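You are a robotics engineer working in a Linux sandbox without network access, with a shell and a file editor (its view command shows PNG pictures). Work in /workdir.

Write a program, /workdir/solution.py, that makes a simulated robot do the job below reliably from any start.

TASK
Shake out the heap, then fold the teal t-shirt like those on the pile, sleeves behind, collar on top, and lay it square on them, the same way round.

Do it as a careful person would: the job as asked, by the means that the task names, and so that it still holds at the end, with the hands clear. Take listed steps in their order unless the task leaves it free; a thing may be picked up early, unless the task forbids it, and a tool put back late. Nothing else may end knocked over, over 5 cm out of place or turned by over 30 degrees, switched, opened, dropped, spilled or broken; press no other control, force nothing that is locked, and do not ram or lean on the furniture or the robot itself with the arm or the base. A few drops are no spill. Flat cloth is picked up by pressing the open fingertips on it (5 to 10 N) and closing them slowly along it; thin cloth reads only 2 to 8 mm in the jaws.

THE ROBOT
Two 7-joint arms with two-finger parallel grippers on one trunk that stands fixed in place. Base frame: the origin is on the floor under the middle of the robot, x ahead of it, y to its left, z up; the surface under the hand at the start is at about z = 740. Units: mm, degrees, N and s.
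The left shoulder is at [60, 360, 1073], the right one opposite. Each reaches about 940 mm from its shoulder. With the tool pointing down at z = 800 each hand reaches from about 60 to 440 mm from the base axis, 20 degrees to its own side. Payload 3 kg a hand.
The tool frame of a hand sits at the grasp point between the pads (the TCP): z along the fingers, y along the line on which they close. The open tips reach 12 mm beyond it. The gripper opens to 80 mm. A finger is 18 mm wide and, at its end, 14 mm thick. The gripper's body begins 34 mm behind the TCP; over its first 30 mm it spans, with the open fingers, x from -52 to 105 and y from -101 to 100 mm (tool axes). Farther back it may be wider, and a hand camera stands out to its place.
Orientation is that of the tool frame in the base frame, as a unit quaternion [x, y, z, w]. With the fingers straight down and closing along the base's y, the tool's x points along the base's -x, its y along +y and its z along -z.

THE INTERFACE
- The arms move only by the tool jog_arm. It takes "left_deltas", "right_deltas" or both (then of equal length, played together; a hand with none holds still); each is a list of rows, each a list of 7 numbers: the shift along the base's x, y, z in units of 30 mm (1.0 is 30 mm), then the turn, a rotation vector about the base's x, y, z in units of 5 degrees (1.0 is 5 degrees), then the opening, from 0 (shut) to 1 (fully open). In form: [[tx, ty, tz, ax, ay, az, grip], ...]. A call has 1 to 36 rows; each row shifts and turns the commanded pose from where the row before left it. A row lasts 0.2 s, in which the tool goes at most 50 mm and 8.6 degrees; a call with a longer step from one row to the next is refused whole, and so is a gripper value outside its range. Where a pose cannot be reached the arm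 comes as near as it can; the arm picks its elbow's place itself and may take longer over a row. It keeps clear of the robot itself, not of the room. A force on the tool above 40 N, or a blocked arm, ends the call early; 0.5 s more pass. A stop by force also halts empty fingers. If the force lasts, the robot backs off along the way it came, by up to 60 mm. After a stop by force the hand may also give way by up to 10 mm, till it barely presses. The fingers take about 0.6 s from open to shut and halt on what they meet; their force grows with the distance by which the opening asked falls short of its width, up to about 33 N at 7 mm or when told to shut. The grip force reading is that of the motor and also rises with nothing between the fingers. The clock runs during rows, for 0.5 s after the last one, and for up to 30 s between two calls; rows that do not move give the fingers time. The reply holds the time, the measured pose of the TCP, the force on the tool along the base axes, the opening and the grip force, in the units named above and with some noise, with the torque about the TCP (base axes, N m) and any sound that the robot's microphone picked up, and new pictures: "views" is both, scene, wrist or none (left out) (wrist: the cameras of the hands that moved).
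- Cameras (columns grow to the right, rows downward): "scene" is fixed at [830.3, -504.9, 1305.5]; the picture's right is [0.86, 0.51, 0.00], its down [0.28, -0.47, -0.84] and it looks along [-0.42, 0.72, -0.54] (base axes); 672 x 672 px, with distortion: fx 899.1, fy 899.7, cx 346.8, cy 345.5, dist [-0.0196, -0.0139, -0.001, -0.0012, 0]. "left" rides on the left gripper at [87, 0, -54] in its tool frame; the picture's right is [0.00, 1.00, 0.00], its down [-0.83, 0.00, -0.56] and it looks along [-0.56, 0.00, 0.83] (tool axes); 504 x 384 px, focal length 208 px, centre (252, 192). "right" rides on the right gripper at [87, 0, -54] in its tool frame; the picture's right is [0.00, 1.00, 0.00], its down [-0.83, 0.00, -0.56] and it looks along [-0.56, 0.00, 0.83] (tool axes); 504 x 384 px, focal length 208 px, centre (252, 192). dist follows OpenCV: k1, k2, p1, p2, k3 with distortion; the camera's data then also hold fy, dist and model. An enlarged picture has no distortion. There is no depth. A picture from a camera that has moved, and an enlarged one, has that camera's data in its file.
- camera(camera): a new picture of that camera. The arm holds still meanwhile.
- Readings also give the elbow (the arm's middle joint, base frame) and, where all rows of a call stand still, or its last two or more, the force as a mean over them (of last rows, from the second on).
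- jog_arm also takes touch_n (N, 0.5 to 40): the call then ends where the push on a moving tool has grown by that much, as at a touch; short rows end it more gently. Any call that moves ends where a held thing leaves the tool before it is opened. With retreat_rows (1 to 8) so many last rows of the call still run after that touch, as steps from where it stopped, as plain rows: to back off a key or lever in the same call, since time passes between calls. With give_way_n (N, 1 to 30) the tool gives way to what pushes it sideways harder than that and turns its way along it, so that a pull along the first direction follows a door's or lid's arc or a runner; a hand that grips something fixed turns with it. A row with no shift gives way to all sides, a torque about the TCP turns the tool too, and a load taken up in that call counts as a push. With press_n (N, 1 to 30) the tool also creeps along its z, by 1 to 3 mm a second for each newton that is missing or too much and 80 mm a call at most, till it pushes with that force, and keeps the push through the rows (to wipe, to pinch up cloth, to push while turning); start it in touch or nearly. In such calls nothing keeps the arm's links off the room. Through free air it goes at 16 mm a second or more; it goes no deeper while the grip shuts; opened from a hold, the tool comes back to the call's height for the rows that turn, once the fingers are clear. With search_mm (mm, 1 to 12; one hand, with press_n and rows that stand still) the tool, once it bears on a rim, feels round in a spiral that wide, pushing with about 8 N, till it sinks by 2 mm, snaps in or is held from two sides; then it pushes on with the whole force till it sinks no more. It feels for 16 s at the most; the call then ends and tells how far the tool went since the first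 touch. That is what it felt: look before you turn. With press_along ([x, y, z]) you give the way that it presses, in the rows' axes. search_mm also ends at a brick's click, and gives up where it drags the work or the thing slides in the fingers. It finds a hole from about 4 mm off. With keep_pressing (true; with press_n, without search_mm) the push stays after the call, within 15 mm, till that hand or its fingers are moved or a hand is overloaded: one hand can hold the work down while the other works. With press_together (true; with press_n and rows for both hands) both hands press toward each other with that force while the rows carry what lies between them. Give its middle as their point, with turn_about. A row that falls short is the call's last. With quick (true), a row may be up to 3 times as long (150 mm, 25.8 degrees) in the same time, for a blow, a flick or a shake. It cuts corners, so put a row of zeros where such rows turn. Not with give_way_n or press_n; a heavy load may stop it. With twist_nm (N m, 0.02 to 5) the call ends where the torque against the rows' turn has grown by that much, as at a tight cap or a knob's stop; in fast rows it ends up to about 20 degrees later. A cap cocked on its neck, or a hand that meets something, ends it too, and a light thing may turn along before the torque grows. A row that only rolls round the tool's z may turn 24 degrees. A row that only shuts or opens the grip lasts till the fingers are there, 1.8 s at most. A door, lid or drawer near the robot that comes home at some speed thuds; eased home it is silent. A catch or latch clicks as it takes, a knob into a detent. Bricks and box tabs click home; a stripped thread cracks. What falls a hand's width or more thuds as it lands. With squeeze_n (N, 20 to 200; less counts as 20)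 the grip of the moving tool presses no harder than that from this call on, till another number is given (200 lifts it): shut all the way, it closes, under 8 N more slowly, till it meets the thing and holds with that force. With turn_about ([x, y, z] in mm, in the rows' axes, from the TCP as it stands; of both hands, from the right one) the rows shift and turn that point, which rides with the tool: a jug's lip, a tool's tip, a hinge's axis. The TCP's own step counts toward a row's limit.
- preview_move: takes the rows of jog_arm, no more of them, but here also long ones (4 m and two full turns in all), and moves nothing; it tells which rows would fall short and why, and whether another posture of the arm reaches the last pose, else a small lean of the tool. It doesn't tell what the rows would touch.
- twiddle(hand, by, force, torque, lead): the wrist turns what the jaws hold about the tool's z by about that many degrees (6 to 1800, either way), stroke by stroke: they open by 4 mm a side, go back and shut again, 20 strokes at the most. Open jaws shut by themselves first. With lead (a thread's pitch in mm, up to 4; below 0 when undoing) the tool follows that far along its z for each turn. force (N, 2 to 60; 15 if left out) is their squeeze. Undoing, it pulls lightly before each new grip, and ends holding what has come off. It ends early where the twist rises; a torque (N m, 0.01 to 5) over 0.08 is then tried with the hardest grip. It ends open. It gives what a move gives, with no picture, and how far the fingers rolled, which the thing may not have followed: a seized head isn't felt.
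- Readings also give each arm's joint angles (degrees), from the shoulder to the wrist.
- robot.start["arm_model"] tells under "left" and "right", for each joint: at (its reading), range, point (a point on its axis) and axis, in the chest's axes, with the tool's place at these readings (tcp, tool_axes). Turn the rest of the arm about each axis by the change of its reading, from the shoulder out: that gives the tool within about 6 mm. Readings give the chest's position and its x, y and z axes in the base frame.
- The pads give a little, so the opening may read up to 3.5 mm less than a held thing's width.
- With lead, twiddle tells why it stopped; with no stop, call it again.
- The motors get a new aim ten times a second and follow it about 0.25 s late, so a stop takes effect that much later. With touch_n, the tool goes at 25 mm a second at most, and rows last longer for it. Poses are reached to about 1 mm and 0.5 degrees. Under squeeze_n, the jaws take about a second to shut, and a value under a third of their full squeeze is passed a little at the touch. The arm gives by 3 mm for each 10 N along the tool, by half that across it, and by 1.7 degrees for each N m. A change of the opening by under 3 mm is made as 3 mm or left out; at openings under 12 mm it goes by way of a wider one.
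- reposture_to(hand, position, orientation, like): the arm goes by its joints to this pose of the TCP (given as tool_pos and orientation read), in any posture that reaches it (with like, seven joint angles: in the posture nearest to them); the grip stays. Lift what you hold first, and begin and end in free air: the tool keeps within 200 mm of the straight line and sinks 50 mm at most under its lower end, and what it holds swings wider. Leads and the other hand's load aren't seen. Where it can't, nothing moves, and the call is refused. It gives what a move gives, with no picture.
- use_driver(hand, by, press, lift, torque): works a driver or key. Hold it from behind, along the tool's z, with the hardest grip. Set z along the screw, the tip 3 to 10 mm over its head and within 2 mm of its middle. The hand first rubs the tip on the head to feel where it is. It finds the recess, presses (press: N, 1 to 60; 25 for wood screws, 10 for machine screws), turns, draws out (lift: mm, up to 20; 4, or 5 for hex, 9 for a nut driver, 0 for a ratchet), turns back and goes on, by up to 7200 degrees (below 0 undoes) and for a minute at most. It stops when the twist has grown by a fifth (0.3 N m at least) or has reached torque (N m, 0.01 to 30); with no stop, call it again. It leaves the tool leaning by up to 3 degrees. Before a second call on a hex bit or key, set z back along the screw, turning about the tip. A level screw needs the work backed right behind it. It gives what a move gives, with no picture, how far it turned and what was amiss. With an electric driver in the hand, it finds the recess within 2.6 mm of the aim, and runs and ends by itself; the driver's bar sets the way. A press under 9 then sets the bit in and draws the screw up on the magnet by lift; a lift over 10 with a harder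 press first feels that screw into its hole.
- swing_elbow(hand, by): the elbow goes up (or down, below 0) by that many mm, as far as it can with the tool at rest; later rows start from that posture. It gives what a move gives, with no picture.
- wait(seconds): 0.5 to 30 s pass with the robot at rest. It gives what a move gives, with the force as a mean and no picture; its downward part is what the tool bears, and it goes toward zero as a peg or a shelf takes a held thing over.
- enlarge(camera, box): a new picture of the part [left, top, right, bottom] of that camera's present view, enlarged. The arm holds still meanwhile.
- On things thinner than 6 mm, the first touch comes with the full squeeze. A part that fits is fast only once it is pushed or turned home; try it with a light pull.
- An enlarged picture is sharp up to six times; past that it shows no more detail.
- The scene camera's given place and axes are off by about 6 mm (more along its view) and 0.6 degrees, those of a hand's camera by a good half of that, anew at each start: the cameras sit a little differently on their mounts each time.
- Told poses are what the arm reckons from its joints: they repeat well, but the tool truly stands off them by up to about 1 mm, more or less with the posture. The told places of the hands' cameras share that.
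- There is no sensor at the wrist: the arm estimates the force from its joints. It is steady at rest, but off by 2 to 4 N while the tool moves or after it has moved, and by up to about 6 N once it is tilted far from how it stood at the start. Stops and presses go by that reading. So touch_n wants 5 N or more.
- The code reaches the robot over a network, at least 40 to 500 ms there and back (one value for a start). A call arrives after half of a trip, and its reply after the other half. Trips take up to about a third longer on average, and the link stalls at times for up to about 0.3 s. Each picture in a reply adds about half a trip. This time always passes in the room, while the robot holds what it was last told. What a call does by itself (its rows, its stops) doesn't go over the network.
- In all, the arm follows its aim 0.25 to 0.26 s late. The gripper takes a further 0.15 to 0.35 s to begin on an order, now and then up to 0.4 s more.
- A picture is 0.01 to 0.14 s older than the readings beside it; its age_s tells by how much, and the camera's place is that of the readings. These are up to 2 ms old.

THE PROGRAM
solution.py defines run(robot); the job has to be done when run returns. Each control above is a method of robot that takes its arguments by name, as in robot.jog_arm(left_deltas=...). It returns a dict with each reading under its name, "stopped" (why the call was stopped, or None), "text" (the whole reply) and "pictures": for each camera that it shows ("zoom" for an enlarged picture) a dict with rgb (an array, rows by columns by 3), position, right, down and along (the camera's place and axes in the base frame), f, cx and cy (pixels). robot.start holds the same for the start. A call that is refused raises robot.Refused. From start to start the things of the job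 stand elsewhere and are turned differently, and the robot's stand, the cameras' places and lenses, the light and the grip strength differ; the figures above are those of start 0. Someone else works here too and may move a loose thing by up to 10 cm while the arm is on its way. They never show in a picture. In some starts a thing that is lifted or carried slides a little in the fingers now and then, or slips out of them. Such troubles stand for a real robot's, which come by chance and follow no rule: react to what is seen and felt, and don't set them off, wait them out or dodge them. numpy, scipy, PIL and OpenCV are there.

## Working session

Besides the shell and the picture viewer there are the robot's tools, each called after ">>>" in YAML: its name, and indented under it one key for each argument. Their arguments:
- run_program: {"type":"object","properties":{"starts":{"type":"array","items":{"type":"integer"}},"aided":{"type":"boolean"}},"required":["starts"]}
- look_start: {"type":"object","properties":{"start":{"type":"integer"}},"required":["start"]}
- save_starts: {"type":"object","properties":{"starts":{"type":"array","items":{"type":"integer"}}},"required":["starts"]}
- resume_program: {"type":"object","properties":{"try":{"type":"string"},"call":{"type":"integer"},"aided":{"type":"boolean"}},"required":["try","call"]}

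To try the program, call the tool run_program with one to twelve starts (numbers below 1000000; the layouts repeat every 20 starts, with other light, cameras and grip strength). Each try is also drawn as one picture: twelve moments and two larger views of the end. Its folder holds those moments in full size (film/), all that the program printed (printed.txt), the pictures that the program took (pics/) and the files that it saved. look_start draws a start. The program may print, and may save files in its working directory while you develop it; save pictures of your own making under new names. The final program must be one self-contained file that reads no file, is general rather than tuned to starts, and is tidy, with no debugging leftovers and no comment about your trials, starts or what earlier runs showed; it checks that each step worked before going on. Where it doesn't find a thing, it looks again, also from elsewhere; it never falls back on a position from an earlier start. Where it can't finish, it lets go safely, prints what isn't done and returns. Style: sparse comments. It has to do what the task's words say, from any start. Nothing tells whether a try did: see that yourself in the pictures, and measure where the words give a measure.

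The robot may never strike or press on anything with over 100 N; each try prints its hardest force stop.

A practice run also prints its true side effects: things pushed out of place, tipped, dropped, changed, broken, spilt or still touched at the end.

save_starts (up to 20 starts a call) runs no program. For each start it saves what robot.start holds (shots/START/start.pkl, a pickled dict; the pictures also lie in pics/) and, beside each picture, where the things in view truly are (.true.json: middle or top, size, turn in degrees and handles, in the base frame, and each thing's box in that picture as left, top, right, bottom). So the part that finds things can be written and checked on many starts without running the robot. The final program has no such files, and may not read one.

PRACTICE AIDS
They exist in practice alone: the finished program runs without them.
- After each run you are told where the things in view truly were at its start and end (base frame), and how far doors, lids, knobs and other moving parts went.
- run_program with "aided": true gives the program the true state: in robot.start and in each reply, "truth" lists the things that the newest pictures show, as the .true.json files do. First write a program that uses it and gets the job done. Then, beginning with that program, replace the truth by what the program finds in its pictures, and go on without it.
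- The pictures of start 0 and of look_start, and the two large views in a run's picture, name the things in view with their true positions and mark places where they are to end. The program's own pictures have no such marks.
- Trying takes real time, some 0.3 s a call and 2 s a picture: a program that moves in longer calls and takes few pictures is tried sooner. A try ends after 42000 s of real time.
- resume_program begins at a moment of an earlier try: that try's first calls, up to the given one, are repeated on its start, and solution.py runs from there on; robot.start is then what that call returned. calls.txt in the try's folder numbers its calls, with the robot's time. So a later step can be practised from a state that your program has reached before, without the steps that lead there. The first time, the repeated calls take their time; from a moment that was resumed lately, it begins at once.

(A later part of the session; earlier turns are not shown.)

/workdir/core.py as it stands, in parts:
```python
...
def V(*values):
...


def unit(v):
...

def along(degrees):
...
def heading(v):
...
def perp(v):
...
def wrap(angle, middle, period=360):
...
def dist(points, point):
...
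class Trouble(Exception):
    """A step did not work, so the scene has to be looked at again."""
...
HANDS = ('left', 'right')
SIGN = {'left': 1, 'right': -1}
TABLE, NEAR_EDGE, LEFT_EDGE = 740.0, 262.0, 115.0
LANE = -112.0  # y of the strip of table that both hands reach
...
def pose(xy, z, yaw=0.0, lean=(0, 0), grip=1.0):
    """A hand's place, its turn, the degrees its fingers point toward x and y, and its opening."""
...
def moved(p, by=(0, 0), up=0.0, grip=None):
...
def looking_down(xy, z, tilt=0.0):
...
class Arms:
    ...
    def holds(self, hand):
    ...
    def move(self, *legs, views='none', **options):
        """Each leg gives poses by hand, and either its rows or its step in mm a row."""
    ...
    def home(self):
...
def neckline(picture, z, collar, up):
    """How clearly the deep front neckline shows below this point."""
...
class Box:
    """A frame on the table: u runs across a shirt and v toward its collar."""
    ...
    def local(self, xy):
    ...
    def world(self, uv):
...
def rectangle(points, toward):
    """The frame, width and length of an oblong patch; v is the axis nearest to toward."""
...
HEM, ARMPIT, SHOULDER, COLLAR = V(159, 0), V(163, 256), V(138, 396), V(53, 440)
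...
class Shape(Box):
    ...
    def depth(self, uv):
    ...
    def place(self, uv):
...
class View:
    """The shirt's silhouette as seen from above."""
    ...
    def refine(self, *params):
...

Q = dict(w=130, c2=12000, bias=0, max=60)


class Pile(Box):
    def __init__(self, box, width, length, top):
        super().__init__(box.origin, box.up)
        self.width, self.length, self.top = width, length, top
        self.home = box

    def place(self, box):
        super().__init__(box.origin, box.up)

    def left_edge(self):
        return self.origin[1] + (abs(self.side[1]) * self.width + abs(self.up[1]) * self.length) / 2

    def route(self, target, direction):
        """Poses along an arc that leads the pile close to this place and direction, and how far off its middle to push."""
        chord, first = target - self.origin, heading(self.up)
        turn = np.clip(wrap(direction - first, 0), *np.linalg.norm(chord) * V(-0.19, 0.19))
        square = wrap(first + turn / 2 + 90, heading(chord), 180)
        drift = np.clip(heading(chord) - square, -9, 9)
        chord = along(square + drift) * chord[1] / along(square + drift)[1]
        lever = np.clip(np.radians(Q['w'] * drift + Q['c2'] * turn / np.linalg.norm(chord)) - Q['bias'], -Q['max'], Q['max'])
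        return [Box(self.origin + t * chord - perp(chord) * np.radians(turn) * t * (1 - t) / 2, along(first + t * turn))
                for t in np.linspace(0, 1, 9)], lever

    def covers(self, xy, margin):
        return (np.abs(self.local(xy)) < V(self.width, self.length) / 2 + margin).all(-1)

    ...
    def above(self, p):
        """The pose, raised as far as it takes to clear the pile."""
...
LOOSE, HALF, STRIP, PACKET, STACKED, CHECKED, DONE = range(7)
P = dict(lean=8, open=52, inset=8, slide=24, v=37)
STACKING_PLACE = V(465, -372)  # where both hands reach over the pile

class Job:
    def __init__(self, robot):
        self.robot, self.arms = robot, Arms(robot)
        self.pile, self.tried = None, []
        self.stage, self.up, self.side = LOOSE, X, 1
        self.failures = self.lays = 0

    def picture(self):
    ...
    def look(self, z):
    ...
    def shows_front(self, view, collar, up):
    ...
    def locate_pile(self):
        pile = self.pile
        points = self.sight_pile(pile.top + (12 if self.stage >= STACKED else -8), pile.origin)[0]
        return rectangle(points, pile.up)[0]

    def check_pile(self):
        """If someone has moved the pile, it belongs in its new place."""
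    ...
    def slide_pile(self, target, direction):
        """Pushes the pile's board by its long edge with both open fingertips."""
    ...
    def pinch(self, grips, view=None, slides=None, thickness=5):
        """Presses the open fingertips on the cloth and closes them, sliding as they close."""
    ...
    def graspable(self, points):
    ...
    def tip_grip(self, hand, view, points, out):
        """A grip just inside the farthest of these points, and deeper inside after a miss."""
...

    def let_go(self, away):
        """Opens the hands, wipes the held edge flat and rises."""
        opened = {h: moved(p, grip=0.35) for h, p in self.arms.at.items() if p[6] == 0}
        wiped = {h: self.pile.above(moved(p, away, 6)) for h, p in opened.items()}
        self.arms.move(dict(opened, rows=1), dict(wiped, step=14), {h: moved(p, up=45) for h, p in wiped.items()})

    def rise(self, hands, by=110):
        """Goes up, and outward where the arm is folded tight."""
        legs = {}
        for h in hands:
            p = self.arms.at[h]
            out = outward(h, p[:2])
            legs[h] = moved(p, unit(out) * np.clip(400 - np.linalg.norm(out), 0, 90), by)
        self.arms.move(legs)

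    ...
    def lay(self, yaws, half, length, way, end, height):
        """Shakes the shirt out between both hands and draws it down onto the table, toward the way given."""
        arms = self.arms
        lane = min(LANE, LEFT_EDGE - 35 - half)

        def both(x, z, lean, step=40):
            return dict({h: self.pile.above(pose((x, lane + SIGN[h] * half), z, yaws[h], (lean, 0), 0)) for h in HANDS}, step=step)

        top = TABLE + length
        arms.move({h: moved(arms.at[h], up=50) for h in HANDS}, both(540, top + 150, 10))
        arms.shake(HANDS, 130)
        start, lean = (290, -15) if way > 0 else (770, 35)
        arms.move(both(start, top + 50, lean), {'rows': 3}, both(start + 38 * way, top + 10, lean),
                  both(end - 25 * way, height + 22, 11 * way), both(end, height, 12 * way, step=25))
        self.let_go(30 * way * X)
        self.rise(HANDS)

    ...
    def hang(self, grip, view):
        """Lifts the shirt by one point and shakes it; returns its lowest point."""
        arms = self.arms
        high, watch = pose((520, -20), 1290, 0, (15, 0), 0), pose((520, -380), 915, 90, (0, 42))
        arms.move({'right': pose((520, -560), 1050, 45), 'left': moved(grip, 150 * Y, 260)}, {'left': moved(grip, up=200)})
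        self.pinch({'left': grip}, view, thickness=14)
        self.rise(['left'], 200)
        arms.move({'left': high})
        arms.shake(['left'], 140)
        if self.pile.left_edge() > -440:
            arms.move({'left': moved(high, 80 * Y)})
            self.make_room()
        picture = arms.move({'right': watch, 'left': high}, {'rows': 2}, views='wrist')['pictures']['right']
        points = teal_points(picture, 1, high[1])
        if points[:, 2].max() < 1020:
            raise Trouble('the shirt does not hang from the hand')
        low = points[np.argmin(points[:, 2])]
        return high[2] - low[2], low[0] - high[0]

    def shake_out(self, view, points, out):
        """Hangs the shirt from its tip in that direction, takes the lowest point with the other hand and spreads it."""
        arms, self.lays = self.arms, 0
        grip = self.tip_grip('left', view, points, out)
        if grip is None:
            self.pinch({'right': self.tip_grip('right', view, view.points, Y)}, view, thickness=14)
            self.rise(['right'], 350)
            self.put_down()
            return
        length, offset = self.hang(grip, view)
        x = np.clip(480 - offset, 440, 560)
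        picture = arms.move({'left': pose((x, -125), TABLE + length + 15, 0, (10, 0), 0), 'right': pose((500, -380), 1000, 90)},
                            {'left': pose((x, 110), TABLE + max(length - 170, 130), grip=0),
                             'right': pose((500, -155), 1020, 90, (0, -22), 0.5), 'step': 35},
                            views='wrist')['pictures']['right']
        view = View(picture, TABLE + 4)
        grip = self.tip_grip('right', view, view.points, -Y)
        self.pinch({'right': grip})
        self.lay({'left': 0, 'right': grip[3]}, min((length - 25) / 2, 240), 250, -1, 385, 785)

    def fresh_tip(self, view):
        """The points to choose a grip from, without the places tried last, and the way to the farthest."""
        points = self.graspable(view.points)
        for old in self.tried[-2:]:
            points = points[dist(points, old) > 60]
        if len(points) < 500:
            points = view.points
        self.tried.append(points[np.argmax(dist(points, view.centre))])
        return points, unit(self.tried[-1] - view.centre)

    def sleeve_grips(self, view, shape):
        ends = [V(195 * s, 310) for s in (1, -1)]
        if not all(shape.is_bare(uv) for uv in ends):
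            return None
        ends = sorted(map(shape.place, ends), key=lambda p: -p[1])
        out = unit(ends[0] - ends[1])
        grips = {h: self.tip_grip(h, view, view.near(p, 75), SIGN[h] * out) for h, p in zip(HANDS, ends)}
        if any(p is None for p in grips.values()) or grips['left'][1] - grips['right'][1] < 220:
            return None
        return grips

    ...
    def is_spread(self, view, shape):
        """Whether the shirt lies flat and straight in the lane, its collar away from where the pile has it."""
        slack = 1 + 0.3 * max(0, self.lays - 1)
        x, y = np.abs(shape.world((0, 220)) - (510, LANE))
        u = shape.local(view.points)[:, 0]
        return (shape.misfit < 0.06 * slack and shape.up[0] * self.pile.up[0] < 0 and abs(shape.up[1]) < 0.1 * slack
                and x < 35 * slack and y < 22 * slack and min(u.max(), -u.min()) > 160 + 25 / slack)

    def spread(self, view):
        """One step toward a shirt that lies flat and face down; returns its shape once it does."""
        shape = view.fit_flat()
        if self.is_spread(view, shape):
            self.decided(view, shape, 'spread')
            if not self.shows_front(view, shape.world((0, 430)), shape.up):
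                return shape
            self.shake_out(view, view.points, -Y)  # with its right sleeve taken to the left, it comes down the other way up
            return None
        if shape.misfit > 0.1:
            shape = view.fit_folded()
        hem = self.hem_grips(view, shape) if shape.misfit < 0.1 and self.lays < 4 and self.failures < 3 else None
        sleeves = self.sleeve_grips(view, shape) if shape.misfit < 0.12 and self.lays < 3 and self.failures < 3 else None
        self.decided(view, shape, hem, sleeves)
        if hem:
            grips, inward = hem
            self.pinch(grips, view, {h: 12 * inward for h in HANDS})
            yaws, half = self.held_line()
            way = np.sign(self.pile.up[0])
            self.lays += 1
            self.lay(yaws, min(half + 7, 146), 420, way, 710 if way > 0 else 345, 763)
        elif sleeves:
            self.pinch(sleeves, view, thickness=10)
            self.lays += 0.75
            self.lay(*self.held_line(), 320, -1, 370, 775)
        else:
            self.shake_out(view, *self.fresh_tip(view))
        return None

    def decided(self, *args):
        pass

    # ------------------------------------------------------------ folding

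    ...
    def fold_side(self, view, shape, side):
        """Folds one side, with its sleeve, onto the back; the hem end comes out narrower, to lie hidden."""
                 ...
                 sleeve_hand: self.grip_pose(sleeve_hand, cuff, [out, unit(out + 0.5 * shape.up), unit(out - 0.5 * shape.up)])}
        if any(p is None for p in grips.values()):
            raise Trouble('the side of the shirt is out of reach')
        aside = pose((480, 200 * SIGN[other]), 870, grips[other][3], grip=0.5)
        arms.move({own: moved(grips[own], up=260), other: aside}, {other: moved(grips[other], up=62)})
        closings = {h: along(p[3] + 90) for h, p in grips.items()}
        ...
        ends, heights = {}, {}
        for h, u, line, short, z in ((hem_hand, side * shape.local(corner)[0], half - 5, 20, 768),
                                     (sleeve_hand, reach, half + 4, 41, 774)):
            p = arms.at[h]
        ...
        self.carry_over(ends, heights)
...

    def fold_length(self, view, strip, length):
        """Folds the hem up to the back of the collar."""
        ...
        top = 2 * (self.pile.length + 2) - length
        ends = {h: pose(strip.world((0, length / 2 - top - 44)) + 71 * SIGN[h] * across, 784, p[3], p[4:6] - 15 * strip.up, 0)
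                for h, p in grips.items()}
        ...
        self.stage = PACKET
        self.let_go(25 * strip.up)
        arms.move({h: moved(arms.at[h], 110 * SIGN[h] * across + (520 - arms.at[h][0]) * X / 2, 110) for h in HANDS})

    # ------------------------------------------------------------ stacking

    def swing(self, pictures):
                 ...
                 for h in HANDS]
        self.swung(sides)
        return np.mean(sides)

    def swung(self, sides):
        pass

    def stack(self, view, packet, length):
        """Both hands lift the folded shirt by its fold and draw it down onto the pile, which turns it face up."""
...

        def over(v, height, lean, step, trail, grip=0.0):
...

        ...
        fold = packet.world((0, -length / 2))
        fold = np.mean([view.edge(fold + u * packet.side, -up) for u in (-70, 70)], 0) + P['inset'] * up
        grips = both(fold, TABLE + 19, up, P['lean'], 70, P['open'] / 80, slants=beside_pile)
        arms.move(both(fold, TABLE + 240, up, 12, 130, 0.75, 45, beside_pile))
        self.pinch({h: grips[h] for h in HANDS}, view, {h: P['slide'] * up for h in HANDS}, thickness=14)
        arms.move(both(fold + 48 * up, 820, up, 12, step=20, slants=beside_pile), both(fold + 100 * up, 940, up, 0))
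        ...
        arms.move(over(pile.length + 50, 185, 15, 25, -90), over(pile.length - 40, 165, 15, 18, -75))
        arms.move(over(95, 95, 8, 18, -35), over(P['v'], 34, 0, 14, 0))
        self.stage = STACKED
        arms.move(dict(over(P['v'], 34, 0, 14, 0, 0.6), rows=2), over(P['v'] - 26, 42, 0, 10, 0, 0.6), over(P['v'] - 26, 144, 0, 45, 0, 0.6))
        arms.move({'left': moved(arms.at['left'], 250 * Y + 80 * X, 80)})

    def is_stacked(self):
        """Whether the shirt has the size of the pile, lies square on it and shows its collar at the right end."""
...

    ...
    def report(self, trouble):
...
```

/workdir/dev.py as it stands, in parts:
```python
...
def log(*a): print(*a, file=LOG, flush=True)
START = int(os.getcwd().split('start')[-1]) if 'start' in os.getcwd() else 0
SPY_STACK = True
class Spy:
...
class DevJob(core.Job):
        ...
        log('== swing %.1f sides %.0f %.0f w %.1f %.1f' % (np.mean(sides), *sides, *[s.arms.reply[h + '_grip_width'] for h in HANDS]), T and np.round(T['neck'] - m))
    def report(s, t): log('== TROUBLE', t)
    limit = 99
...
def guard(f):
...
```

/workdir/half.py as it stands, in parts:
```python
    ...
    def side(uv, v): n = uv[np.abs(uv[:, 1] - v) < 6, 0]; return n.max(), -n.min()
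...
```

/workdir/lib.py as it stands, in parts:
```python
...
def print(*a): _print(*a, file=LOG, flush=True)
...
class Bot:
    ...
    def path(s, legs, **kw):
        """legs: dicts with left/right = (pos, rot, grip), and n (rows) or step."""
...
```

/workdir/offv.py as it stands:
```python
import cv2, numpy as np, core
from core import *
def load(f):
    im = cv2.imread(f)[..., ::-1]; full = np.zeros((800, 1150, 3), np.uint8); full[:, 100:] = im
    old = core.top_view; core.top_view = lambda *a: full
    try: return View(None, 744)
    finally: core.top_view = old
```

View /workdir/pics/m.png

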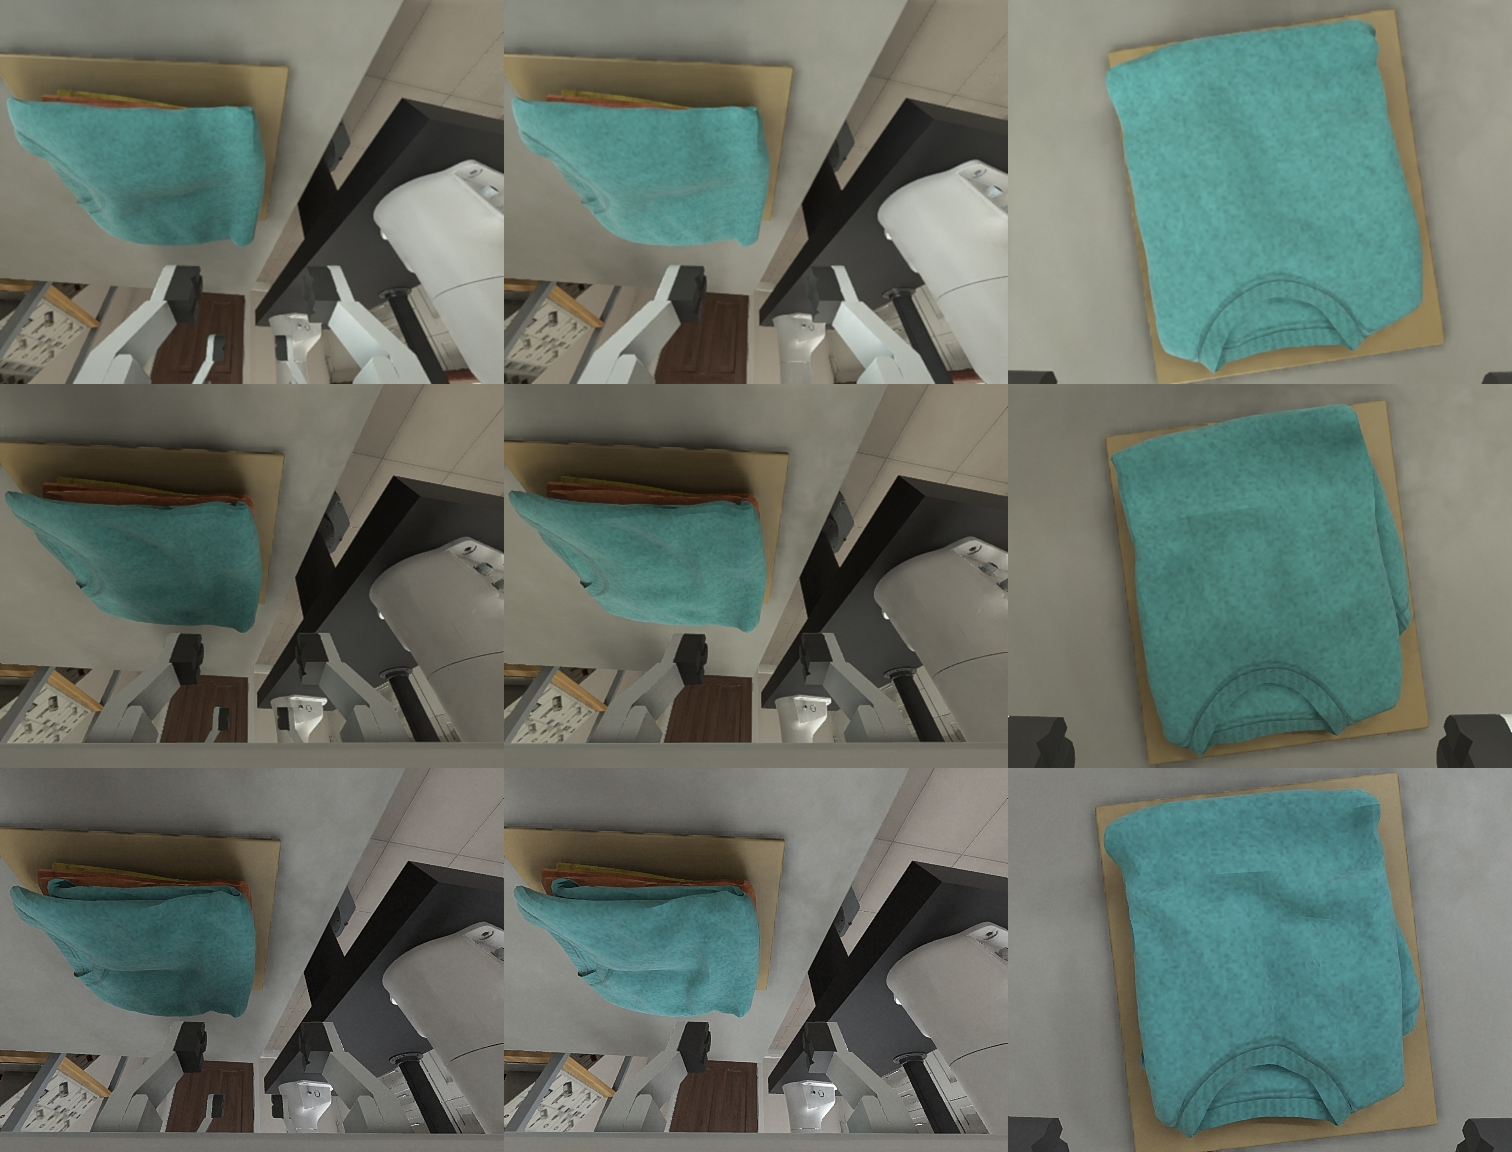

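```bash
cd /workdir && python3 - <<'E'
s = open('core.py').read()
def sub(a, b, n=1):
    global s
    assert s.count(a) == n, (s.count(a), a)
    s = s.replace(a, b)
def between(a, b, new):
    global s
    i = s.index(a); j = s.index(b, i) if b else len(s)
    s = s[:i] + new + s[j:]

# pile
sub("Q = dict(w=130, c2=12000, bias=0, max=60)\n\n\n", "")
between("class Pile(Box):", "    def place(self, box):", '''class Pile(Box):
    def __init__(self, box, width, length, top):
        super().__init__(box.origin, box.up)
        self.width, self.length, self.top = width, length, top
        self.home = box
        self.shift = V(0, 0)  # of the shirt that shows on top

''')
between("    def route(self, target, direction):", "    def covers(self", '''    def route(self, target, direction):
        """Poses along an arc that leads close to this place and direction, and how far right of its middle to push the pile."""
        chord, first = target - self.origin, heading(self.up)
        turn = np.clip(wrap(direction - first, 0), *np.linalg.norm(chord) * V(-0.19, 0.19))
        square = wrap(first + turn / 2 + 90, heading(chord), 180)
        course = along(np.clip(heading(chord), square - 9, square + 9))
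        chord = course * chord[1] / course[1]
        poses = [Box(self.origin + t * chord - perp(chord) * np.radians(turn) * t * (1 - t) / 2, along(first + t * turn))
                 for t in np.linspace(0, 1, 9)]
        return poses, np.clip(210 * turn / np.linalg.norm(chord) - 14, -42, 28)

''')
sub("        return rectangle(points, pile.up)[0]\n", "        box = rectangle(points, pile.up)[0]\n        return Box(box.world(-pile.shift), box.up)\n")
sub("P = dict(lean=8, open=52, inset=8, slide=24, v=37)\n", "")
sub("        self.failures = self.lays = 0\n", "        self.failures = self.lays = self.poor_stacks = 0\n")

# shaking out
sub("        lane = min(LANE, LEFT_EDGE - 35 - half)\n", "        lane = min(LANE, LEFT_EDGE - 35 - half)\n        self.lays, self.tried = self.lays + 1, []\n")
sub("            self.lays += 1\n", "")
sub("            self.lays += 0.75\n", "")
sub("moved(high, 80 * Y)", "moved(high, 50 * Y)")
between("    def shake_out(self", "        length, offset = self.hang", '''    def shake_out(self, view, out):
        """Hangs the shirt from its tip in that direction, takes the lowest point with the other hand and spreads it."""
        arms = self.arms
        grip = self.tip_grip('left', view, view.points, out)
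        if grip is None:
            return self.fetch(view)
''')
sub("pose((x, -125), TABLE + length + 15", "pose((x, -140), TABLE + length + 15")
sub("pose((x, 110), TABLE + max", "pose((x, 92), TABLE + max")
sub("pose((500, -155), 1020, 90", "pose((500, -172), 1020, 90")
between("250, -1, 385, 785)\n", "    def sleeve_grips", '''250, -1, 385, 785)
        self.lays, self.tried = 0, [arms.at[h][:2] for h in HANDS]

    def fetch(self, view):
        """The right hand brings the shirt to where both hands reach it."""
        self.pinch({'right': self.tip_grip('right', view, view.points, Y)}, view, thickness=14)
        self.rise(['right'], 350)
        self.put_down()

    def fresh_tip(self, view):
        """The way to the shirt's farthest tip, or to the one farthest from those tried last."""
        points = self.graspable(view.points)
        if len(points) < 500:
            points = view.points
        gaps = np.min([dist(points, old) for old in self.tried[-3:] or [view.centre]], 0)
        self.tried.append(points[np.argmax(gaps)])
        return unit(self.tried[-1] - view.centre)

''')
sub("slack = 1 + 0.3 * max(0, self.lays - 1)", "slack = 1 + 0.25 * max(0, self.lays - 1)")
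sub("self.shake_out(view, view.points, -Y)", "self.shake_out(view, -Y)")
sub("self.shake_out(view, *self.fresh_tip(view))", "self.shake_out(view, self.fresh_tip(view))")
sub("self.lays < 4 and", "self.lays < 5 and")

# folds
sub("((hem_hand, side * shape.local(corner)[0], half - 5, 20, 768),", "((hem_hand, side * shape.local(corner)[0], half - 8, 20, 768),")
sub("(sleeve_hand, reach, half + 4, 41, 774)):", "(sleeve_hand, reach, half + (16 if self.stage == HALF else 2), 41, 774)):")
between("    def let_go(self, away):", "    def rise(self", '''    def let_go(self, away, tilt=0):
        """Opens the hands, wipes the held edge flat, tilting the fingers that way, and rises."""
        opened = {h: moved(p, grip=0.35) for h, p in self.arms.at.items() if p[6] == 0}
        wiped = {h: self.pile.above(pose(p[:2] + away, p[2] + 6, p[3], p[4:6] + tilt * unit(away), p[6]))
                 for h, p in opened.items()}
        self.arms.move(dict(opened, rows=1), dict(wiped, step=14), {h: moved(p, up=45) for h, p in wiped.items()})

''')
sub("p[4:6] - 15 * strip.up, 0)", "1.25 * p[4:6] - 8 * strip.up, 0)")
between("        self.let_go(25 * strip.up)", "    # ------------------------------------------------------------ stacking", '''        self.let_go(30 * strip.up, 20)
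        arms.move({h: moved(arms.at[h], up=45) for h in HANDS},
                  {h: moved(arms.at[h], 110 * SIGN[h] * across + (520 - arms.at[h][0]) * X / 2, 130) for h in HANDS})

''')

# stacking
sub("P['inset'] * up", "8 * up")
sub("P['lean'], 70, P['open'] / 80", "8, 70, 52 / 80")
sub("P['slide'] * up", "24 * up")
between("        arms.move(over(95, 95, 8, 18, -35)", "        arms.move({'left': moved(arms.at['left'], 250", '''        arms.move(over(95, 95, 8, 18, -35), over(37, 34, 0, 14, 0))
        self.stage = STACKED
        arms.move(dict(over(37, 34, 0, 14, 0, 0.6), rows=2), over(11, 42, 0, 10, 0, 0.6), over(11, 144, 0, 45, 0, 0.6))
''')
sub("        self.swung(sides)\n", "        self.swung(sides)  # DEV\n")
sub("    def swung(self, sides):\n        pass\n\n", "")
sub("    def decided(self, *args):\n        pass\n\n", "")
import re
s = re.sub(r"(self\.decided\(.*\))\n", r"\1  # DEV\n", s)
between("    def is_stacked(self):", None, '''    def is_neat(self):
        """Whether the shirt has the size of the pile, lies square on it and shows its collar at the right end."""
        pile = self.pile
        self.arms.home()
        self.arms.move({'right': looking_down(pile.origin, 1170)})
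        view = self.view(pile.top + 12)
        box, width, length = rectangle(view.points, pile.up)
        pile.shift = pile.local(box.origin)
        size = V(pile.width, pile.length)
        edges = np.percentile(pile.local(view.points), [0.1, 99.9], 0) - np.outer([-0.5, 0.5], size)
        sticking_out = np.percentile(np.abs(box.local(view.points)[:, 0]), 99.9) - width / 2
        self.decided(view, 'off %.0f %.0f turn %.0f' % (*pile.shift, wrap(heading(box.up) - heading(pile.up), 0)), width, length, 'edges %.0f %.0f %.0f %.0f stick %.0f' % (*edges.ravel(), sticking_out))  # DEV
        return (np.abs(V(width, length) - size).max() < 21 and np.abs(edges).max() < 21 and sticking_out < 12
                and self.shows_front(view, box.world((0, length / 2 - 10)), box.up))

    # ------------------------------------------------------------ the order of work

    def return_pile(self):
        pile = self.pile
        for _ in range(3):
            if abs(pile.origin[1] - pile.home.origin[1]) > 18:
                self.slide_pile(pile.home.origin, heading(pile.home.up))
        if dist(pile.origin, pile.home.origin) > 45:
            raise Trouble('the pile is not back in its place')

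    def finish(self):
        """A poor stack is folded anew, twice at the most; then the pile goes back to its place."""
        if self.stage == STACKED and not self.is_neat():
            self.poor_stacks += 1
            if self.poor_stacks < 3:
                self.stage, self.pile.shift = LOOSE, V(0, 0)
                raise Trouble('the shirt does not lie neatly on the pile')
        self.stage = CHECKED
        self.return_pile()
        self.stage = DONE

    def step(self):
        """Looks at the shirt and takes it one stage on; a fold that went wrong is shaken out again."""
        pile = self.pile
        if self.stage >= STACKED:
            return self.finish()
        view = self.look(TABLE + (4, 6, 8, 20)[self.stage])
        if self.stage == HALF:
            middle = view.centre - 38 * self.side * perp(self.up)
            shape = view.refine(*middle, heading(self.up), 90 + 90 * self.side, -pile.width / 2)
            self.decided(view, shape)  # DEV
            if shape.misfit < 0.09 and abs(shape.depth(V(self.side * pile.width / 2, 220))) < 22:
                return self.fold_side(view, shape, -self.side)
        elif self.stage in (STRIP, PACKET):
            box, width, length = rectangle(view.points, self.up)
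            self.decided(view, width, length)  # DEV
            if self.stage == STRIP and abs(width - pile.width) < 25 and abs(length - COLLAR[1]) < 35:
                return self.fold_length(view, box, length)
            if self.stage == PACKET and abs(width - pile.width) < 25 and abs(length - pile.length) < 30:
                self.check_pile()
                if pile.origin[1] < STACKING_PLACE[1] - 18:
                    return self.slide_pile(STACKING_PLACE, wrap(8, heading(pile.up), 180))
                return self.stack(view, box, length)
        self.stage = LOOSE
        shape = self.spread(view)
        if shape is not None:
            self.up, self.side = shape.up, int(np.sign(shape.side[1]))
            self.fold_side(view, shape, self.side)

    def put_down(self):
        """Lays whatever hangs from the hands in the lane, and takes the open hands up."""
        arms = self.arms
        holding = {h: arms.at[h] for h in HANDS if arms.holds(h)}
        if holding and min(p[2] for p in holding.values()) > TABLE + 130:
            middle = np.mean([p[:2] for p in holding.values()], 0)
            with suppress(Trouble):
                arms.move({h: moved(p, V(600, LANE) - middle, max(0, 1100 - p[2])) for h, p in holding.items()},
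                          {h: self.pile.above(moved(p, V(440, LANE) - middle, TABLE + 100 - p[2])) for h, p in holding.items()})
        with suppress(Trouble):
            arms.move(dict({h: moved(p, grip=max(p[6], 0.5)) for h, p in arms.at.items()}, rows=1))
        for h in sorted(HANDS, key=lambda h: -arms.at[h][2]):
            if arms.at[h][2] < TABLE + 200:
                with suppress(Trouble):
                    self.rise([h], 130)

    def attempt(self, action):
        """Carries out the action; if it goes wrong, the hands let go and rise."""
        try:
            action()
            self.failures = 0
        except (Trouble, ValueError, IndexError) as trouble:
            print(f'Letting go to look again: {trouble}.')
            self.report(trouble)  # DEV
            self.put_down()
            self.failures += 1

    def work(self):
        for _ in range(48):
            self.attempt(self.step if self.pile else self.find_pile)
            if self.stage == DONE or self.failures == 8:
                break
            if self.failures == 4 and self.stage < CHECKED:
                self.stage = LOOSE
        if self.pile and self.stage < CHECKED:
            self.attempt(self.return_pile)
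        self.arms.home()

    def outcome(self):
        if self.stage < STACKED:
            return 'Not done: the shirt is not folded and on the pile.'
        if self.stage == STACKED or self.poor_stacks == 3:
            return 'Not done: the shirt lies on the pile, but not neatly.'
        if self.stage == CHECKED:
            return 'Not done: the shirt lies folded on the pile, but the pile is not back in its place.'
        return 'The shirt lies folded on the pile.'


def run(robot):
    job = Job(robot)
    job.work()
    print(job.outcome())
''')
open('core.py', 'w').write(s)
d = open('dev.py').read()
d = d.replace("    def report(s, t): log('== TROUBLE', t)", "    def report(s, t): log('== TROUBLE', t if isinstance(t, Trouble) else traceback.format_exc())")
d = d.replace("SPY_STACK = True", "SPY_STACK = False")
open('dev.py', 'w').write(d)
E
cat > build.py <<'E'
s = ''.join(l for l in open('core.py') if '# DEV' not in l)
open('solution.py', 'w').write(s)
E
python3 -m pyflakes core.py 2>&1 | head; d=runs/029_start44; ls $d/top*png; python3 mock.py $(ls $PWD/$d/top0*.png) 2>&1 | cut -c1-170 | tail -30
```

```text
python3.13: No module named pyflakes
runs/029_start44/top00.png
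runs/029_start44/top01.png
runs/029_start44/top02.png
runs/029_start44/top03.png
runs/029_start44/top04.png
runs/029_start44/top05.png
runs/029_start44/top06.png
runs/029_start44/top07.png
runs/029_start44/top08.png
== top00 area 30 fit inf o=-220,0 up=0 fold 90 -280 False False
== hang [435.  46.]
== top01 area 109 fit 0.036 o=276,-278 up=37 fold 49 91 False True
== top02 area 108 fit 0.035 o=674,-112 up=-175 fold -92 -313 True True
== top03 area 145 fit 0.033 o=730,-111 up=177 fold 90 -280 spread
== front False
== top04 area 115 fit 0.022 o=731,-109 up=177 fold 178 -95
== top05 area 83 195.7 434.4
== top06 area 39 188.6 217.2
== slid to 465 -372 dir 8 (aim 465 -372 8) []
== top07 area 39 188.5 217.0
== swing 1.1 sides 125 -123 w 3.0 3.0 None
== top08 area 32 off 4 -8 turn 4 166.7 200.4 edges 11 7 -2 -21 stick 2
== TROUBLE the shirt does not lie neatly on the pile
== limit
== limit
Letting go to look again: the shirt does not lie neatly on the pile.
```

```bash
cd /workdir && cat > tneck.py <<'E'
import sys, glob, json, cv2, numpy as np
from core import *
def pic(f):
    p = json.load(open(f[:-4] + '.json')); p = {k: np.array(v) if isinstance(v, list) else v for k, v in p.items()}; p['rgb'] = cv2.imread(f)[..., ::-1]; return p
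if __name__ == '__main__':
  for d in sorted(glob.glob(f'runs/{sys.argv[1]}_start*')):
    p = pic(sorted(glob.glob(d + '/pics/*_zoom.png'))[-1]); v = View(p, 801); box, w, l = rectangle(v.points, X)
    print(d, '%.2f %.2f' % tuple(neckline(p, 801, box.world((0, s * (l / 2 - 10))), s * box.up) for s in (1, -1)))
E
python3 tneck.py 029; grep -h '== front' runs/029*/log.txt | sort | uniq -c
```

```text
runs/029_start40 0.79 0.19
runs/029_start42 0.86 0.13
runs/029_start43 0.85 0.16
runs/029_start44 0.93 0.15
runs/029_start45 0.95 0.15
runs/029_start47 0.97 0.15
runs/029_start49 0.93 0.19
runs/029_start51 0.81 0.20
runs/029_start54 0.94 0.18
runs/029_start56 0.91 0.19
runs/029_start57 0.92 0.18
runs/029_start58 0.88 0.18
     12 == front False
```

```bash
cd /workdir && cat > solution.py <<'E'
import sys; sys.path.insert(0, '/workdir')
from dev import *
class J(DevJob):
    def is_neat(s):
        r = super().is_neat(); log('== neat', r)
        return r and not (START in (63, 72) and s.poor_stacks == 0)
def run(robot):
    j = J(Spy(robot)); j.limit = 24
    guard(j.work); log('==', j.outcome())
E
cp core.py core_v3.py
```

```text
(no output)
```

>>> run_program:
  starts: [61,63,66,67,68,70,71,72,73,75,76,79]
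  aided: true

```text
start 61: the program ran to its end; ended at 399 s after 196 calls; force stops 0; side effects: none; picture: runs/032_start61/film.png
truly, at the start (base frame, mm): teal t-shirt middle [487.0, -159.0, 772.0], its own corners (two of the hem, then the upper outer ends) [[566.0, -155.0, 741.0], [494.0, -163.0, 741.0], [438.0, -61.0, 741.0], [542.0, -236.0, 741.0]], the middle of its top edge [403.0, -137.0, 745.0], 20% lying open
truly, at the end (base frame, mm): teal t-shirt middle [462.0, -556.0, 803.0], its own corners (two of the hem, then the upper outer ends) [[531.0, -488.0, 795.0], [543.0, -580.0, 794.0], [509.0, -616.0, 805.0], [472.0, -472.0, 809.0]], the middle of its top edge [578.0, -540.0, 775.0], 30% lying open
Letting go to look again: the shirt does not lie neatly on the pile.
Letting go to look again: the cloth is out of reach.
Letting go to look again: the cloth is out of reach.
Letting go to look again: the cloth is out of reach.
Letting go to look again: the cloth is out of reach.
Letting go to look again: the cloth is out of reach.
Letting go to look again: the cloth is out of reach.
Letting go to look again: the cloth is out of reach.
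Letting go to look again: the pile is not in sight.

start 63: the program ran to its end; ended at 401 s after 205 calls; force stops 0; side effects: none; picture: runs/032_start63/film.png
truly, at the start (base frame, mm): teal t-shirt middle [493.0, -141.0, 772.0], its own corners (two of the hem, then the upper outer ends) [[414.0, -145.0, 741.0], [486.0, -137.0, 741.0], [542.0, -239.0, 741.0], [438.0, -64.0, 741.0]], the middle of its top edge [577.0, -163.0, 745.0], 20% lying open; folded orange t-shirt middle [427.0, -494.0, 779.0], turned -93.0 degrees; folded yellow t-shirt middle [433.0, -488.0, 758.0], turned -95.0 degrees; beige laundry board middle [432.0, -490.0, 744.0], turned -94.0 degrees; foam whipper leaflet middle [994.0, 430.0, 1193.0], turned -90.0 degrees
truly, at the end (base frame, mm): teal t-shirt middle [439.0, -494.0, 804.0], its own corners (two of the hem, then the upper outer ends) [[525.0, -432.0, 793.0], [520.0, -538.0, 794.0], [485.0, -567.0, 802.0], [451.0, -450.0, 807.0]], the middle of its top edge [563.0, -486.0, 784.0], 29% lying open; foam whipper leaflet middle [994.0, 430.0, 1193.0], turned -90.0 degrees
Letting go to look again: the shirt does not lie neatly on the pile.
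Letting go to look again: the cloth is out of reach.
Letting go to look again: the cloth is out of reach.
Letting go to look again: the cloth is out of reach.
Letting go to look again: the cloth is out of reach.
Letting go to look again: the cloth is out of reach.
Letting go to look again: the cloth is out of reach.
Letting go to look again: the cloth is out of reach.
Letting go to look again: the pile is not in sight.

start 66: the program ran to its end; ended at 338 s after 137 calls; force stops 0; side effects: none; picture: runs/032_start66/film.png
truly, at the start (base frame, mm): teal t-shirt middle [493.0, -141.0, 772.0], its own corners (two of the hem, then the upper outer ends) [[414.0, -145.0, 741.0], [486.0, -137.0, 741.0], [542.0, -239.0, 741.0], [438.0, -64.0, 741.0]], the middle of its top edge [577.0, -163.0, 745.0], 20% lying open; folded orange t-shirt middle [462.0, -572.0, 779.0], turned -85.0 degrees; folded yellow t-shirt middle [467.0, -566.0, 758.0], turned -88.0 degrees; beige laundry board middle [467.0, -567.0, 744.0], turned -86.0 degrees
truly, at the end (base frame, mm): teal t-shirt middle [447.0, -569.0, 803.0], its own corners (two of the hem, then the upper outer ends) [[527.0, -516.0, 802.0], [550.0, -571.0, 797.0], [501.0, -628.0, 799.0], [430.0, -522.0, 802.0]], the middle of its top edge [565.0, -545.0, 791.0], 29% lying open

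start 67: the program ran to its end; ended at 368 s after 144 calls; force stops 0; side effects: none; picture: runs/032_start67/film.png
truly, at the start (base frame, mm): teal t-shirt middle [487.0, -159.0, 772.0], its own corners (two of the hem, then the upper outer ends) [[566.0, -154.0, 741.0], [494.0, -163.0, 741.0], [438.0, -61.0, 741.0], [542.0, -236.0, 741.0]], the middle of its top edge [403.0, -137.0, 745.0], 20% lying open; folded orange t-shirt middle [464.0, -486.0, 779.0], turned -113.0 degrees; folded yellow t-shirt middle [471.0, -482.0, 758.0], turned -116.0 degrees; beige laundry board middle [470.0, -483.0, 744.0], turned -114.0 degrees
truly, at the end (base frame, mm): teal t-shirt middle [456.0, -489.0, 803.0], its own corners (two of the hem, then the upper outer ends) [[545.0, -460.0, 794.0], [537.0, -535.0, 797.0], [473.0, -555.0, 805.0], [486.0, -440.0, 807.0]], the middle of its top edge [576.0, -512.0, 790.0], 29% lying open

start 68: the program ran to its end; ended at 331 s after 135 calls; force stops 0; side effects: none; picture: runs/032_start68/film.png
truly, at the start (base frame, mm): teal t-shirt middle [493.0, -141.0, 772.0], its own corners (two of the hem, then the upper outer ends) [[414.0, -145.0, 741.0], [486.0, -137.0, 741.0], [542.0, -239.0, 741.0], [438.0, -64.0, 741.0]], the middle of its top edge [577.0, -163.0, 745.0], 20% lying open
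truly, at the end (base frame, mm): teal t-shirt middle [429.0, -601.0, 804.0], its own corners (two of the hem, then the upper outer ends) [[512.0, -537.0, 798.0], [534.0, -606.0, 796.0], [474.0, -665.0, 805.0], [442.0, -549.0, 799.0]], the middle of its top edge [540.0, -574.0, 791.0], 27% lying open

start 70: the program ran to its end; ended at 424 s after 159 calls; force stops 0; side effects: none; picture: runs/032_start70/film.png
truly, at the start (base frame, mm): teal t-shirt middle [493.0, -141.0, 772.0], its own corners (two of the hem, then the upper outer ends) [[414.0, -145.0, 741.0], [486.0, -137.0, 741.0], [542.0, -239.0, 741.0], [438.0, -64.0, 741.0]], the middle of its top edge [577.0, -163.0, 745.0], 20% lying open; folded orange t-shirt middle [436.0, -574.0, 779.0], turned -92.0 degrees; folded yellow t-shirt middle [442.0, -568.0, 758.0], turned -95.0 degrees; beige laundry board middle [442.0, -569.0, 744.0], turned -94.0 degrees
truly, at the end (base frame, mm): teal t-shirt middle [425.0, -575.0, 803.0], its own corners (two of the hem, then the upper outer ends) [[514.0, -516.0, 796.0], [519.0, -624.0, 795.0], [449.0, -637.0, 806.0], [468.0, -500.0, 805.0]], the middle of its top edge [544.0, -574.0, 791.0], 29% lying open

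start 71: the program ran to its end; ended at 659 s after 228 calls; force stops 0; side effects: none; picture: runs/032_start71/film.png
truly, at the start (base frame, mm): teal t-shirt middle [493.0, -141.0, 772.0], its own corners (two of the hem, then the upper outer ends) [[414.0, -145.0, 741.0], [486.0, -137.0, 741.0], [542.0, -239.0, 741.0], [438.0, -64.0, 741.0]], the middle of its top edge [577.0, -163.0, 745.0], 20% lying open
truly, at the end (base frame, mm): teal t-shirt middle [482.0, -552.0, 804.0], its own corners (two of the hem, then the upper outer ends) [[525.0, -459.0, 794.0], [569.0, -562.0, 799.0], [534.0, -615.0, 798.0], [540.0, -521.0, 806.0]], the middle of its top edge [598.0, -500.0, 790.0], 32% lying open

start 72: the program ran to its end; ended at 439 s after 202 calls; force stops 0; side effects: none; picture: runs/032_start72/film.png
truly, at the start (base frame, mm): teal t-shirt middle [493.0, -141.0, 772.0], its own corners (two of the hem, then the upper outer ends) [[414.0, -145.0, 741.0], [486.0, -137.0, 741.0], [542.0, -239.0, 741.0], [438.0, -64.0, 741.0]], the middle of its top edge [577.0, -163.0, 745.0], 20% lying open
truly, at the end (base frame, mm): teal t-shirt middle [440.0, -544.0, 804.0], its own corners (two of the hem, then the upper outer ends) [[546.0, -489.0, 794.0], [532.0, -605.0, 806.0], [459.0, -633.0, 796.0], [440.0, -495.0, 815.0]], the middle of its top edge [552.0, -533.0, 791.0], 28% lying open
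Letting go to look again: the shirt does not lie neatly on the pile.
Letting go to look again: the cloth is out of reach.
Letting go to look again: the cloth is out of reach.
Letting go to look again: the cloth is out of reach.
Letting go to look again: the cloth is out of reach.
Letting go to look again: the cloth is out of reach.
Letting go to look again: the cloth is out of reach.
Letting go to look again: the cloth is out of reach.
Letting go to look again: the pile is not in sight.

start 73: the program ran to its end; ended at 337 s after 136 calls; force stops 0; side effects: none; picture: runs/032_start73/film.png
truly, at the start (base frame, mm): teal t-shirt middle [487.0, -159.0, 772.0], its own corners (two of the hem, then the upper outer ends) [[566.0, -154.0, 741.0], [494.0, -163.0, 741.0], [438.0, -61.0, 741.0], [542.0, -236.0, 741.0]], the middle of its top edge [403.0, -137.0, 745.0], 20% lying open; folded orange t-shirt middle [487.0, -576.0, 779.0], turned -89.0 degrees
truly, at the end (base frame, mm): teal t-shirt middle [474.0, -580.0, 803.0], its own corners (two of the hem, then the upper outer ends) [[563.0, -519.0, 796.0], [571.0, -620.0, 796.0], [507.0, -643.0, 799.0], [485.0, -527.0, 810.0]], the middle of its top edge [594.0, -587.0, 791.0], 29% lying open

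start 75: the program ran to its end; ended at 358 s after 142 calls; force stops 0; side effects: none; picture: runs/032_start75/film.png
truly, at the start (base frame, mm): teal t-shirt middle [487.0, -159.0, 772.0], its own corners (two of the hem, then the upper outer ends) [[566.0, -154.0, 741.0], [494.0, -163.0, 741.0], [438.0, -61.0, 741.0], [542.0, -236.0, 741.0]], the middle of its top edge [403.0, -137.0, 745.0], 20% lying open
truly, at the end (base frame, mm): teal t-shirt middle [474.0, -527.0, 803.0], its own corners (two of the hem, then the upper outer ends) [[575.0, -499.0, 795.0], [544.0, -585.0, 795.0], [462.0, -581.0, 815.0], [524.0, -479.0, 805.0]], the middle of its top edge [587.0, -568.0, 788.0], 29% lying open

start 76: the program ran to its end; ended at 353 s after 142 calls; force stops 0; side effects: none; picture: runs/032_start76/film.png
truly, at the start (base frame, mm): teal t-shirt middle [493.0, -141.0, 772.0], its own corners (two of the hem, then the upper outer ends) [[414.0, -145.0, 741.0], [486.0, -137.0, 741.0], [542.0, -239.0, 741.0], [438.0, -64.0, 741.0]], the middle of its top edge [577.0, -163.0, 745.0], 20% lying open; folded orange t-shirt middle [454.0, -467.0, 779.0], turned -91.0 degrees; folded yellow t-shirt middle [460.0, -461.0, 758.0], turned -94.0 degrees; beige laundry board middle [459.0, -462.0, 744.0], turned -92.0 degrees
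truly, at the end (base frame, mm): teal t-shirt middle [448.0, -472.0, 803.0], its own corners (two of the hem, then the upper outer ends) [[542.0, -431.0, 803.0], [532.0, -534.0, 799.0], [464.0, -545.0, 803.0], [491.0, -406.0, 799.0]], the middle of its top edge [567.0, -476.0, 790.0], 29% lying open

start 79: the program ran to its end; ended at 1147 s after 449 calls; force stops 0; side effects: none; picture: runs/032_start79/film.png
truly, at the start (base frame, mm): teal t-shirt middle [493.0, -141.0, 772.0], its own corners (two of the hem, then the upper outer ends) [[414.0, -145.0, 741.0], [486.0, -137.0, 741.0], [542.0, -239.0, 741.0], [438.0, -64.0, 741.0]], the middle of its top edge [577.0, -163.0, 745.0], 20% lying open
truly, at the end (base frame, mm): teal t-shirt middle [421.0, -167.0, 749.0], its own corners (two of the hem, then the upper outer ends) [[371.0, 90.0, 745.0], [581.0, -21.0, 742.0], [547.0, -336.0, 745.0], [437.0, -187.0, 741.0]], the middle of its top edge [396.0, -358.0, 748.0], 59% lying open; folded orange t-shirt middle [475.0, -574.0, 779.0], turned -77.0 degrees; folded yellow t-shirt middle [479.0, -567.0, 758.0], turned -79.0 degrees; beige laundry board middle [479.0, -568.0, 744.0], turned -78.0 degrees
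Letting go to look again: the shirt does not hang where it should.
Letting go to look again: the shirt does not lie neatly on the pile.
```

```bash
cd /workdir && for s in 61 63 66 67 68 70 72 73 75 76; do echo "-- $s"; grep -h '^==' runs/032_start$s/log.txt | grep -E 'off|neat |slid|pile |swing|hang|front True' | cut -c1-130 | tail -8; done; python3 lines.py 032 2>&1 | tail -14; python3 ends.py 032
```

```text
-- 61
== pile 454.1 -557.6 dir 8.8 size 187.5 227.3 top 792.1 ([453.0, -556.0, 779.0], 8.0)
== hang [473.  43.]
== slid to 451 -381 dir 10 (aim 465 -372 8) [([449.0, -380.0, 779.0], 9.0)]
== swing 4.8 sides 111 -101 w 7.4 7.6 [  19.   -0. -227.]
== top08 area 42 off -0 8 turn -0 193.5 221.6 edges -6 10 6 7 stick 3
== neat False
== TROUBLE the pile is not in sight
-- 63
== slid to 439 -556 dir -0 (aim 470 -553 -2) [([437.0, -556.0, 779.0], -1.0)]
== hang [430. -24.]
== slid to 450 -379 dir 10 (aim 465 -372 8) [([449.0, -379.0, 779.0], 9.0)]
== swing 4.0 sides 100 -92 w 6.8 6.6 [  19.   10. -220.]
== top08 area 41 off -6 7 turn 2 191.1 224.8 edges -10 9 -3 7 stick 2
== front True
== neat True
== TROUBLE the pile is not in sight
-- 66
== hang [503.  13.]
== slid to 455 -373 dir 8 (aim 465 -372 8) [([463.0, -377.0, 779.0], 7.0)]
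== swing -8.5 sides 83 -100 w 7.7 7.0 [  10.   -7. -205.]
== swing -1.8 sides 85 -88 w 7.7 7.0 [   7.    1. -207.]
== top08 area 41 off -5 -7 turn 3 189.7 223.7 edges -6 -8 3 -5 stick 3
== front True
== neat True
== slid to 462 -566 dir 12 (aim 455 -569 6) [([470.0, -569.0, 779.0], 8.0)]
-- 67
== slid to 440 -590 dir -20 (aim 470 -585 -22) [([443.0, -589.0, 779.0], -21.0)]
== hang [483. -21.]
== slid to 454 -382 dir 11 (aim 465 -372 8) [([456.0, -380.0, 779.0], 11.0)]
== swing 4.2 sides 96 -88 w 8.1 7.8 [  20.   -2. -217.]
== top08 area 41 off -0 6 turn -2 186.8 227.2 edges -2 4 4 7 stick 3
== front True
== neat True
== slid to 459 -492 dir -9 (aim 461 -486 -22) [([464.0, -490.0, 779.0], -8.0)]
-- 68
== pile 438.3 -601.8 dir 7.4 size 188.1 227.3 top 793.3 ([446.0, -604.0, 779.0], 7.0)
== hang [488.  15.]
== slid to 438 -375 dir 10 (aim 465 -372 8) [([446.0, -377.0, 779.0], 9.0)]
== swing -3.9 sides 82 -89 w 8.4 7.8 [  12.    3. -199.]
== top08 area 39 off -8 -13 turn 4 188.8 220.0 edges -10 -13 1 -16 stick 3
== front True
== neat True
== slid to 448 -601 dir 13 (aim 438 -602 7) [([456.0, -603.0, 779.0], 9.0)]
-- 70
== hang [456.  -4.]
== hang [484.  36.]
== slid to 444 -379 dir 10 (aim 465 -372 8) [([450.0, -377.0, 779.0], 9.0)]
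== swing -1.2 sides 96 -98 w 8.1 7.8 [  12.   -6. -209.]
== top09 area 42 off -4 -2 turn 0 195.4 225.0 edges -9 -2 1 -2 stick 1
== front True
== neat True
== slid to 432 -580 dir 1 (aim 429 -575 -2) [([440.0, -578.0, 779.0], 1.0)]
-- 72
== hang [427.  35.]
== slid to 441 -385 dir 11 (aim 465 -372 8) [([444.0, -379.0, 779.0], 9.0)]
== swing 12.4 sides 109 -84 w 8.1 6.9 [  23.   14. -208.]
== swing 6.9 sides 104 -91 w 8.1 6.9 [  22.    1. -207.]
== top08 area 40 off -2 -1 turn -4 194.0 219.4 edges -7 -2 10 -1 stick 6
== front True
== neat True
== TROUBLE the pile is not in sight
-- 73
== pile 484.0 -575.6 dir 1.7 size 185.3 226.6 top 791.4 ([487.0, -576.0, 779.0], 1.0)
== hang [496.  21.]
== slid to 464 -381 dir 10 (aim 465 -372 8) [([467.0, -380.0, 779.0], 9.0)]
== swing 2.3 sides 100 -96 w 7.6 7.8 [  19.  -14. -208.]
== top08 area 41 off 1 -0 turn 0 189.4 224.7 edges -7 -0 9 1 stick 7
== front True
== neat True
== slid to 484 -579 dir 4 (aim 484 -576 2) [([487.0, -578.0, 779.0], 3.0)]
-- 75
== hang [487. -25.]
== slid to 466 -375 dir 6 (aim 465 -372 8) [([468.0, -374.0, 779.0], 6.0)]
== swing 8.8 sides 102 -84 w 7.6 7.7 [  17.   -4. -219.]
== swing 3.5 sides 96 -89 w 7.6 7.7 [  18.  -15. -218.]
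== top08 area 40 off 3 5 turn -2 184.5 223.5 edges 2 5 6 6 stick 3
== front True
== neat True
== slid to 475 -525 dir -15 (aim 483 -523 -14) [([478.0, -524.0, 779.0], -13.0)]
-- 76
== hang [434. -13.]
== slid to 462 -379 dir 9 (aim 465 -372 8) [([463.0, -377.0, 779.0], 8.0)]
== swing 5.6 sides 101 -90 w 8.0 8.0 [  16.    7. -215.]
== swing 3.2 sides 99 -93 w 8.0 8.0 [  17.    0. -215.]
== top08 area 42 off 1 3 turn -2 194.0 225.5 edges -6 2 8 3 stick 3
== front True
== neat True
== slid to 454 -474 dir -2 (aim 453 -468 0) [([456.0, -473.0, 779.0], -1.0)]
61 sleeves 198 196 collar -8 | v385 97 109 | v320 92 106 | v220 89 103 | v30 88 93
63 sleeves 216 203 collar -8 | v385 91 109 | v320 92 107 | v220 92 103 | v30 95 94
66 sleeves 200 198 collar -4 | v385 105 100 | v320 105 98 | v220 102 92 | v30 97 77
67 sleeves 204 201 collar -2 | v385 94 93 | v320 93 94 | v220 90 96 | v30 81 91
68 sleeves 208 198 collar -1 | v385 98 97 | v320 100 94 | v220 94 94 | v30 92 89
70 sleeves 196 222 collar -4 | v385 97 96 | v320 99 99 | v220 100 95 | v30 95 87
71 sleeves 214 193 collar -1 | v385 102 94 | v320 104 96 | v220 101 103 | v30 94 101
72 sleeves 201 189 collar -5 | v385 91 105 | v320 82 105 | v220 81 103 | v30 82 91
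73 sleeves 200 198 collar -3 | v385 101 93 | v320 95 92 | v220 91 90 | v30 86 83
75 sleeves 195 202 collar -3 | v385 93 93 | v320 90 92 | v220 89 93 | v30 87 86
76 sleeves 201 214 collar -6 | v385 88 107 | v320 87 106 | v220 90 104 | v30 92 88
79 sleeves 197 199 collar 1 | v385 98 92 | v320 96 93 | v220 94 88 | v30 93 85
[202. 201.  -4.  96.  99.  94.  98.  93.  97.  90.  89.] [7. 9. 3. 5. 6. 6. 6. 6. 6. 5. 6.]
```

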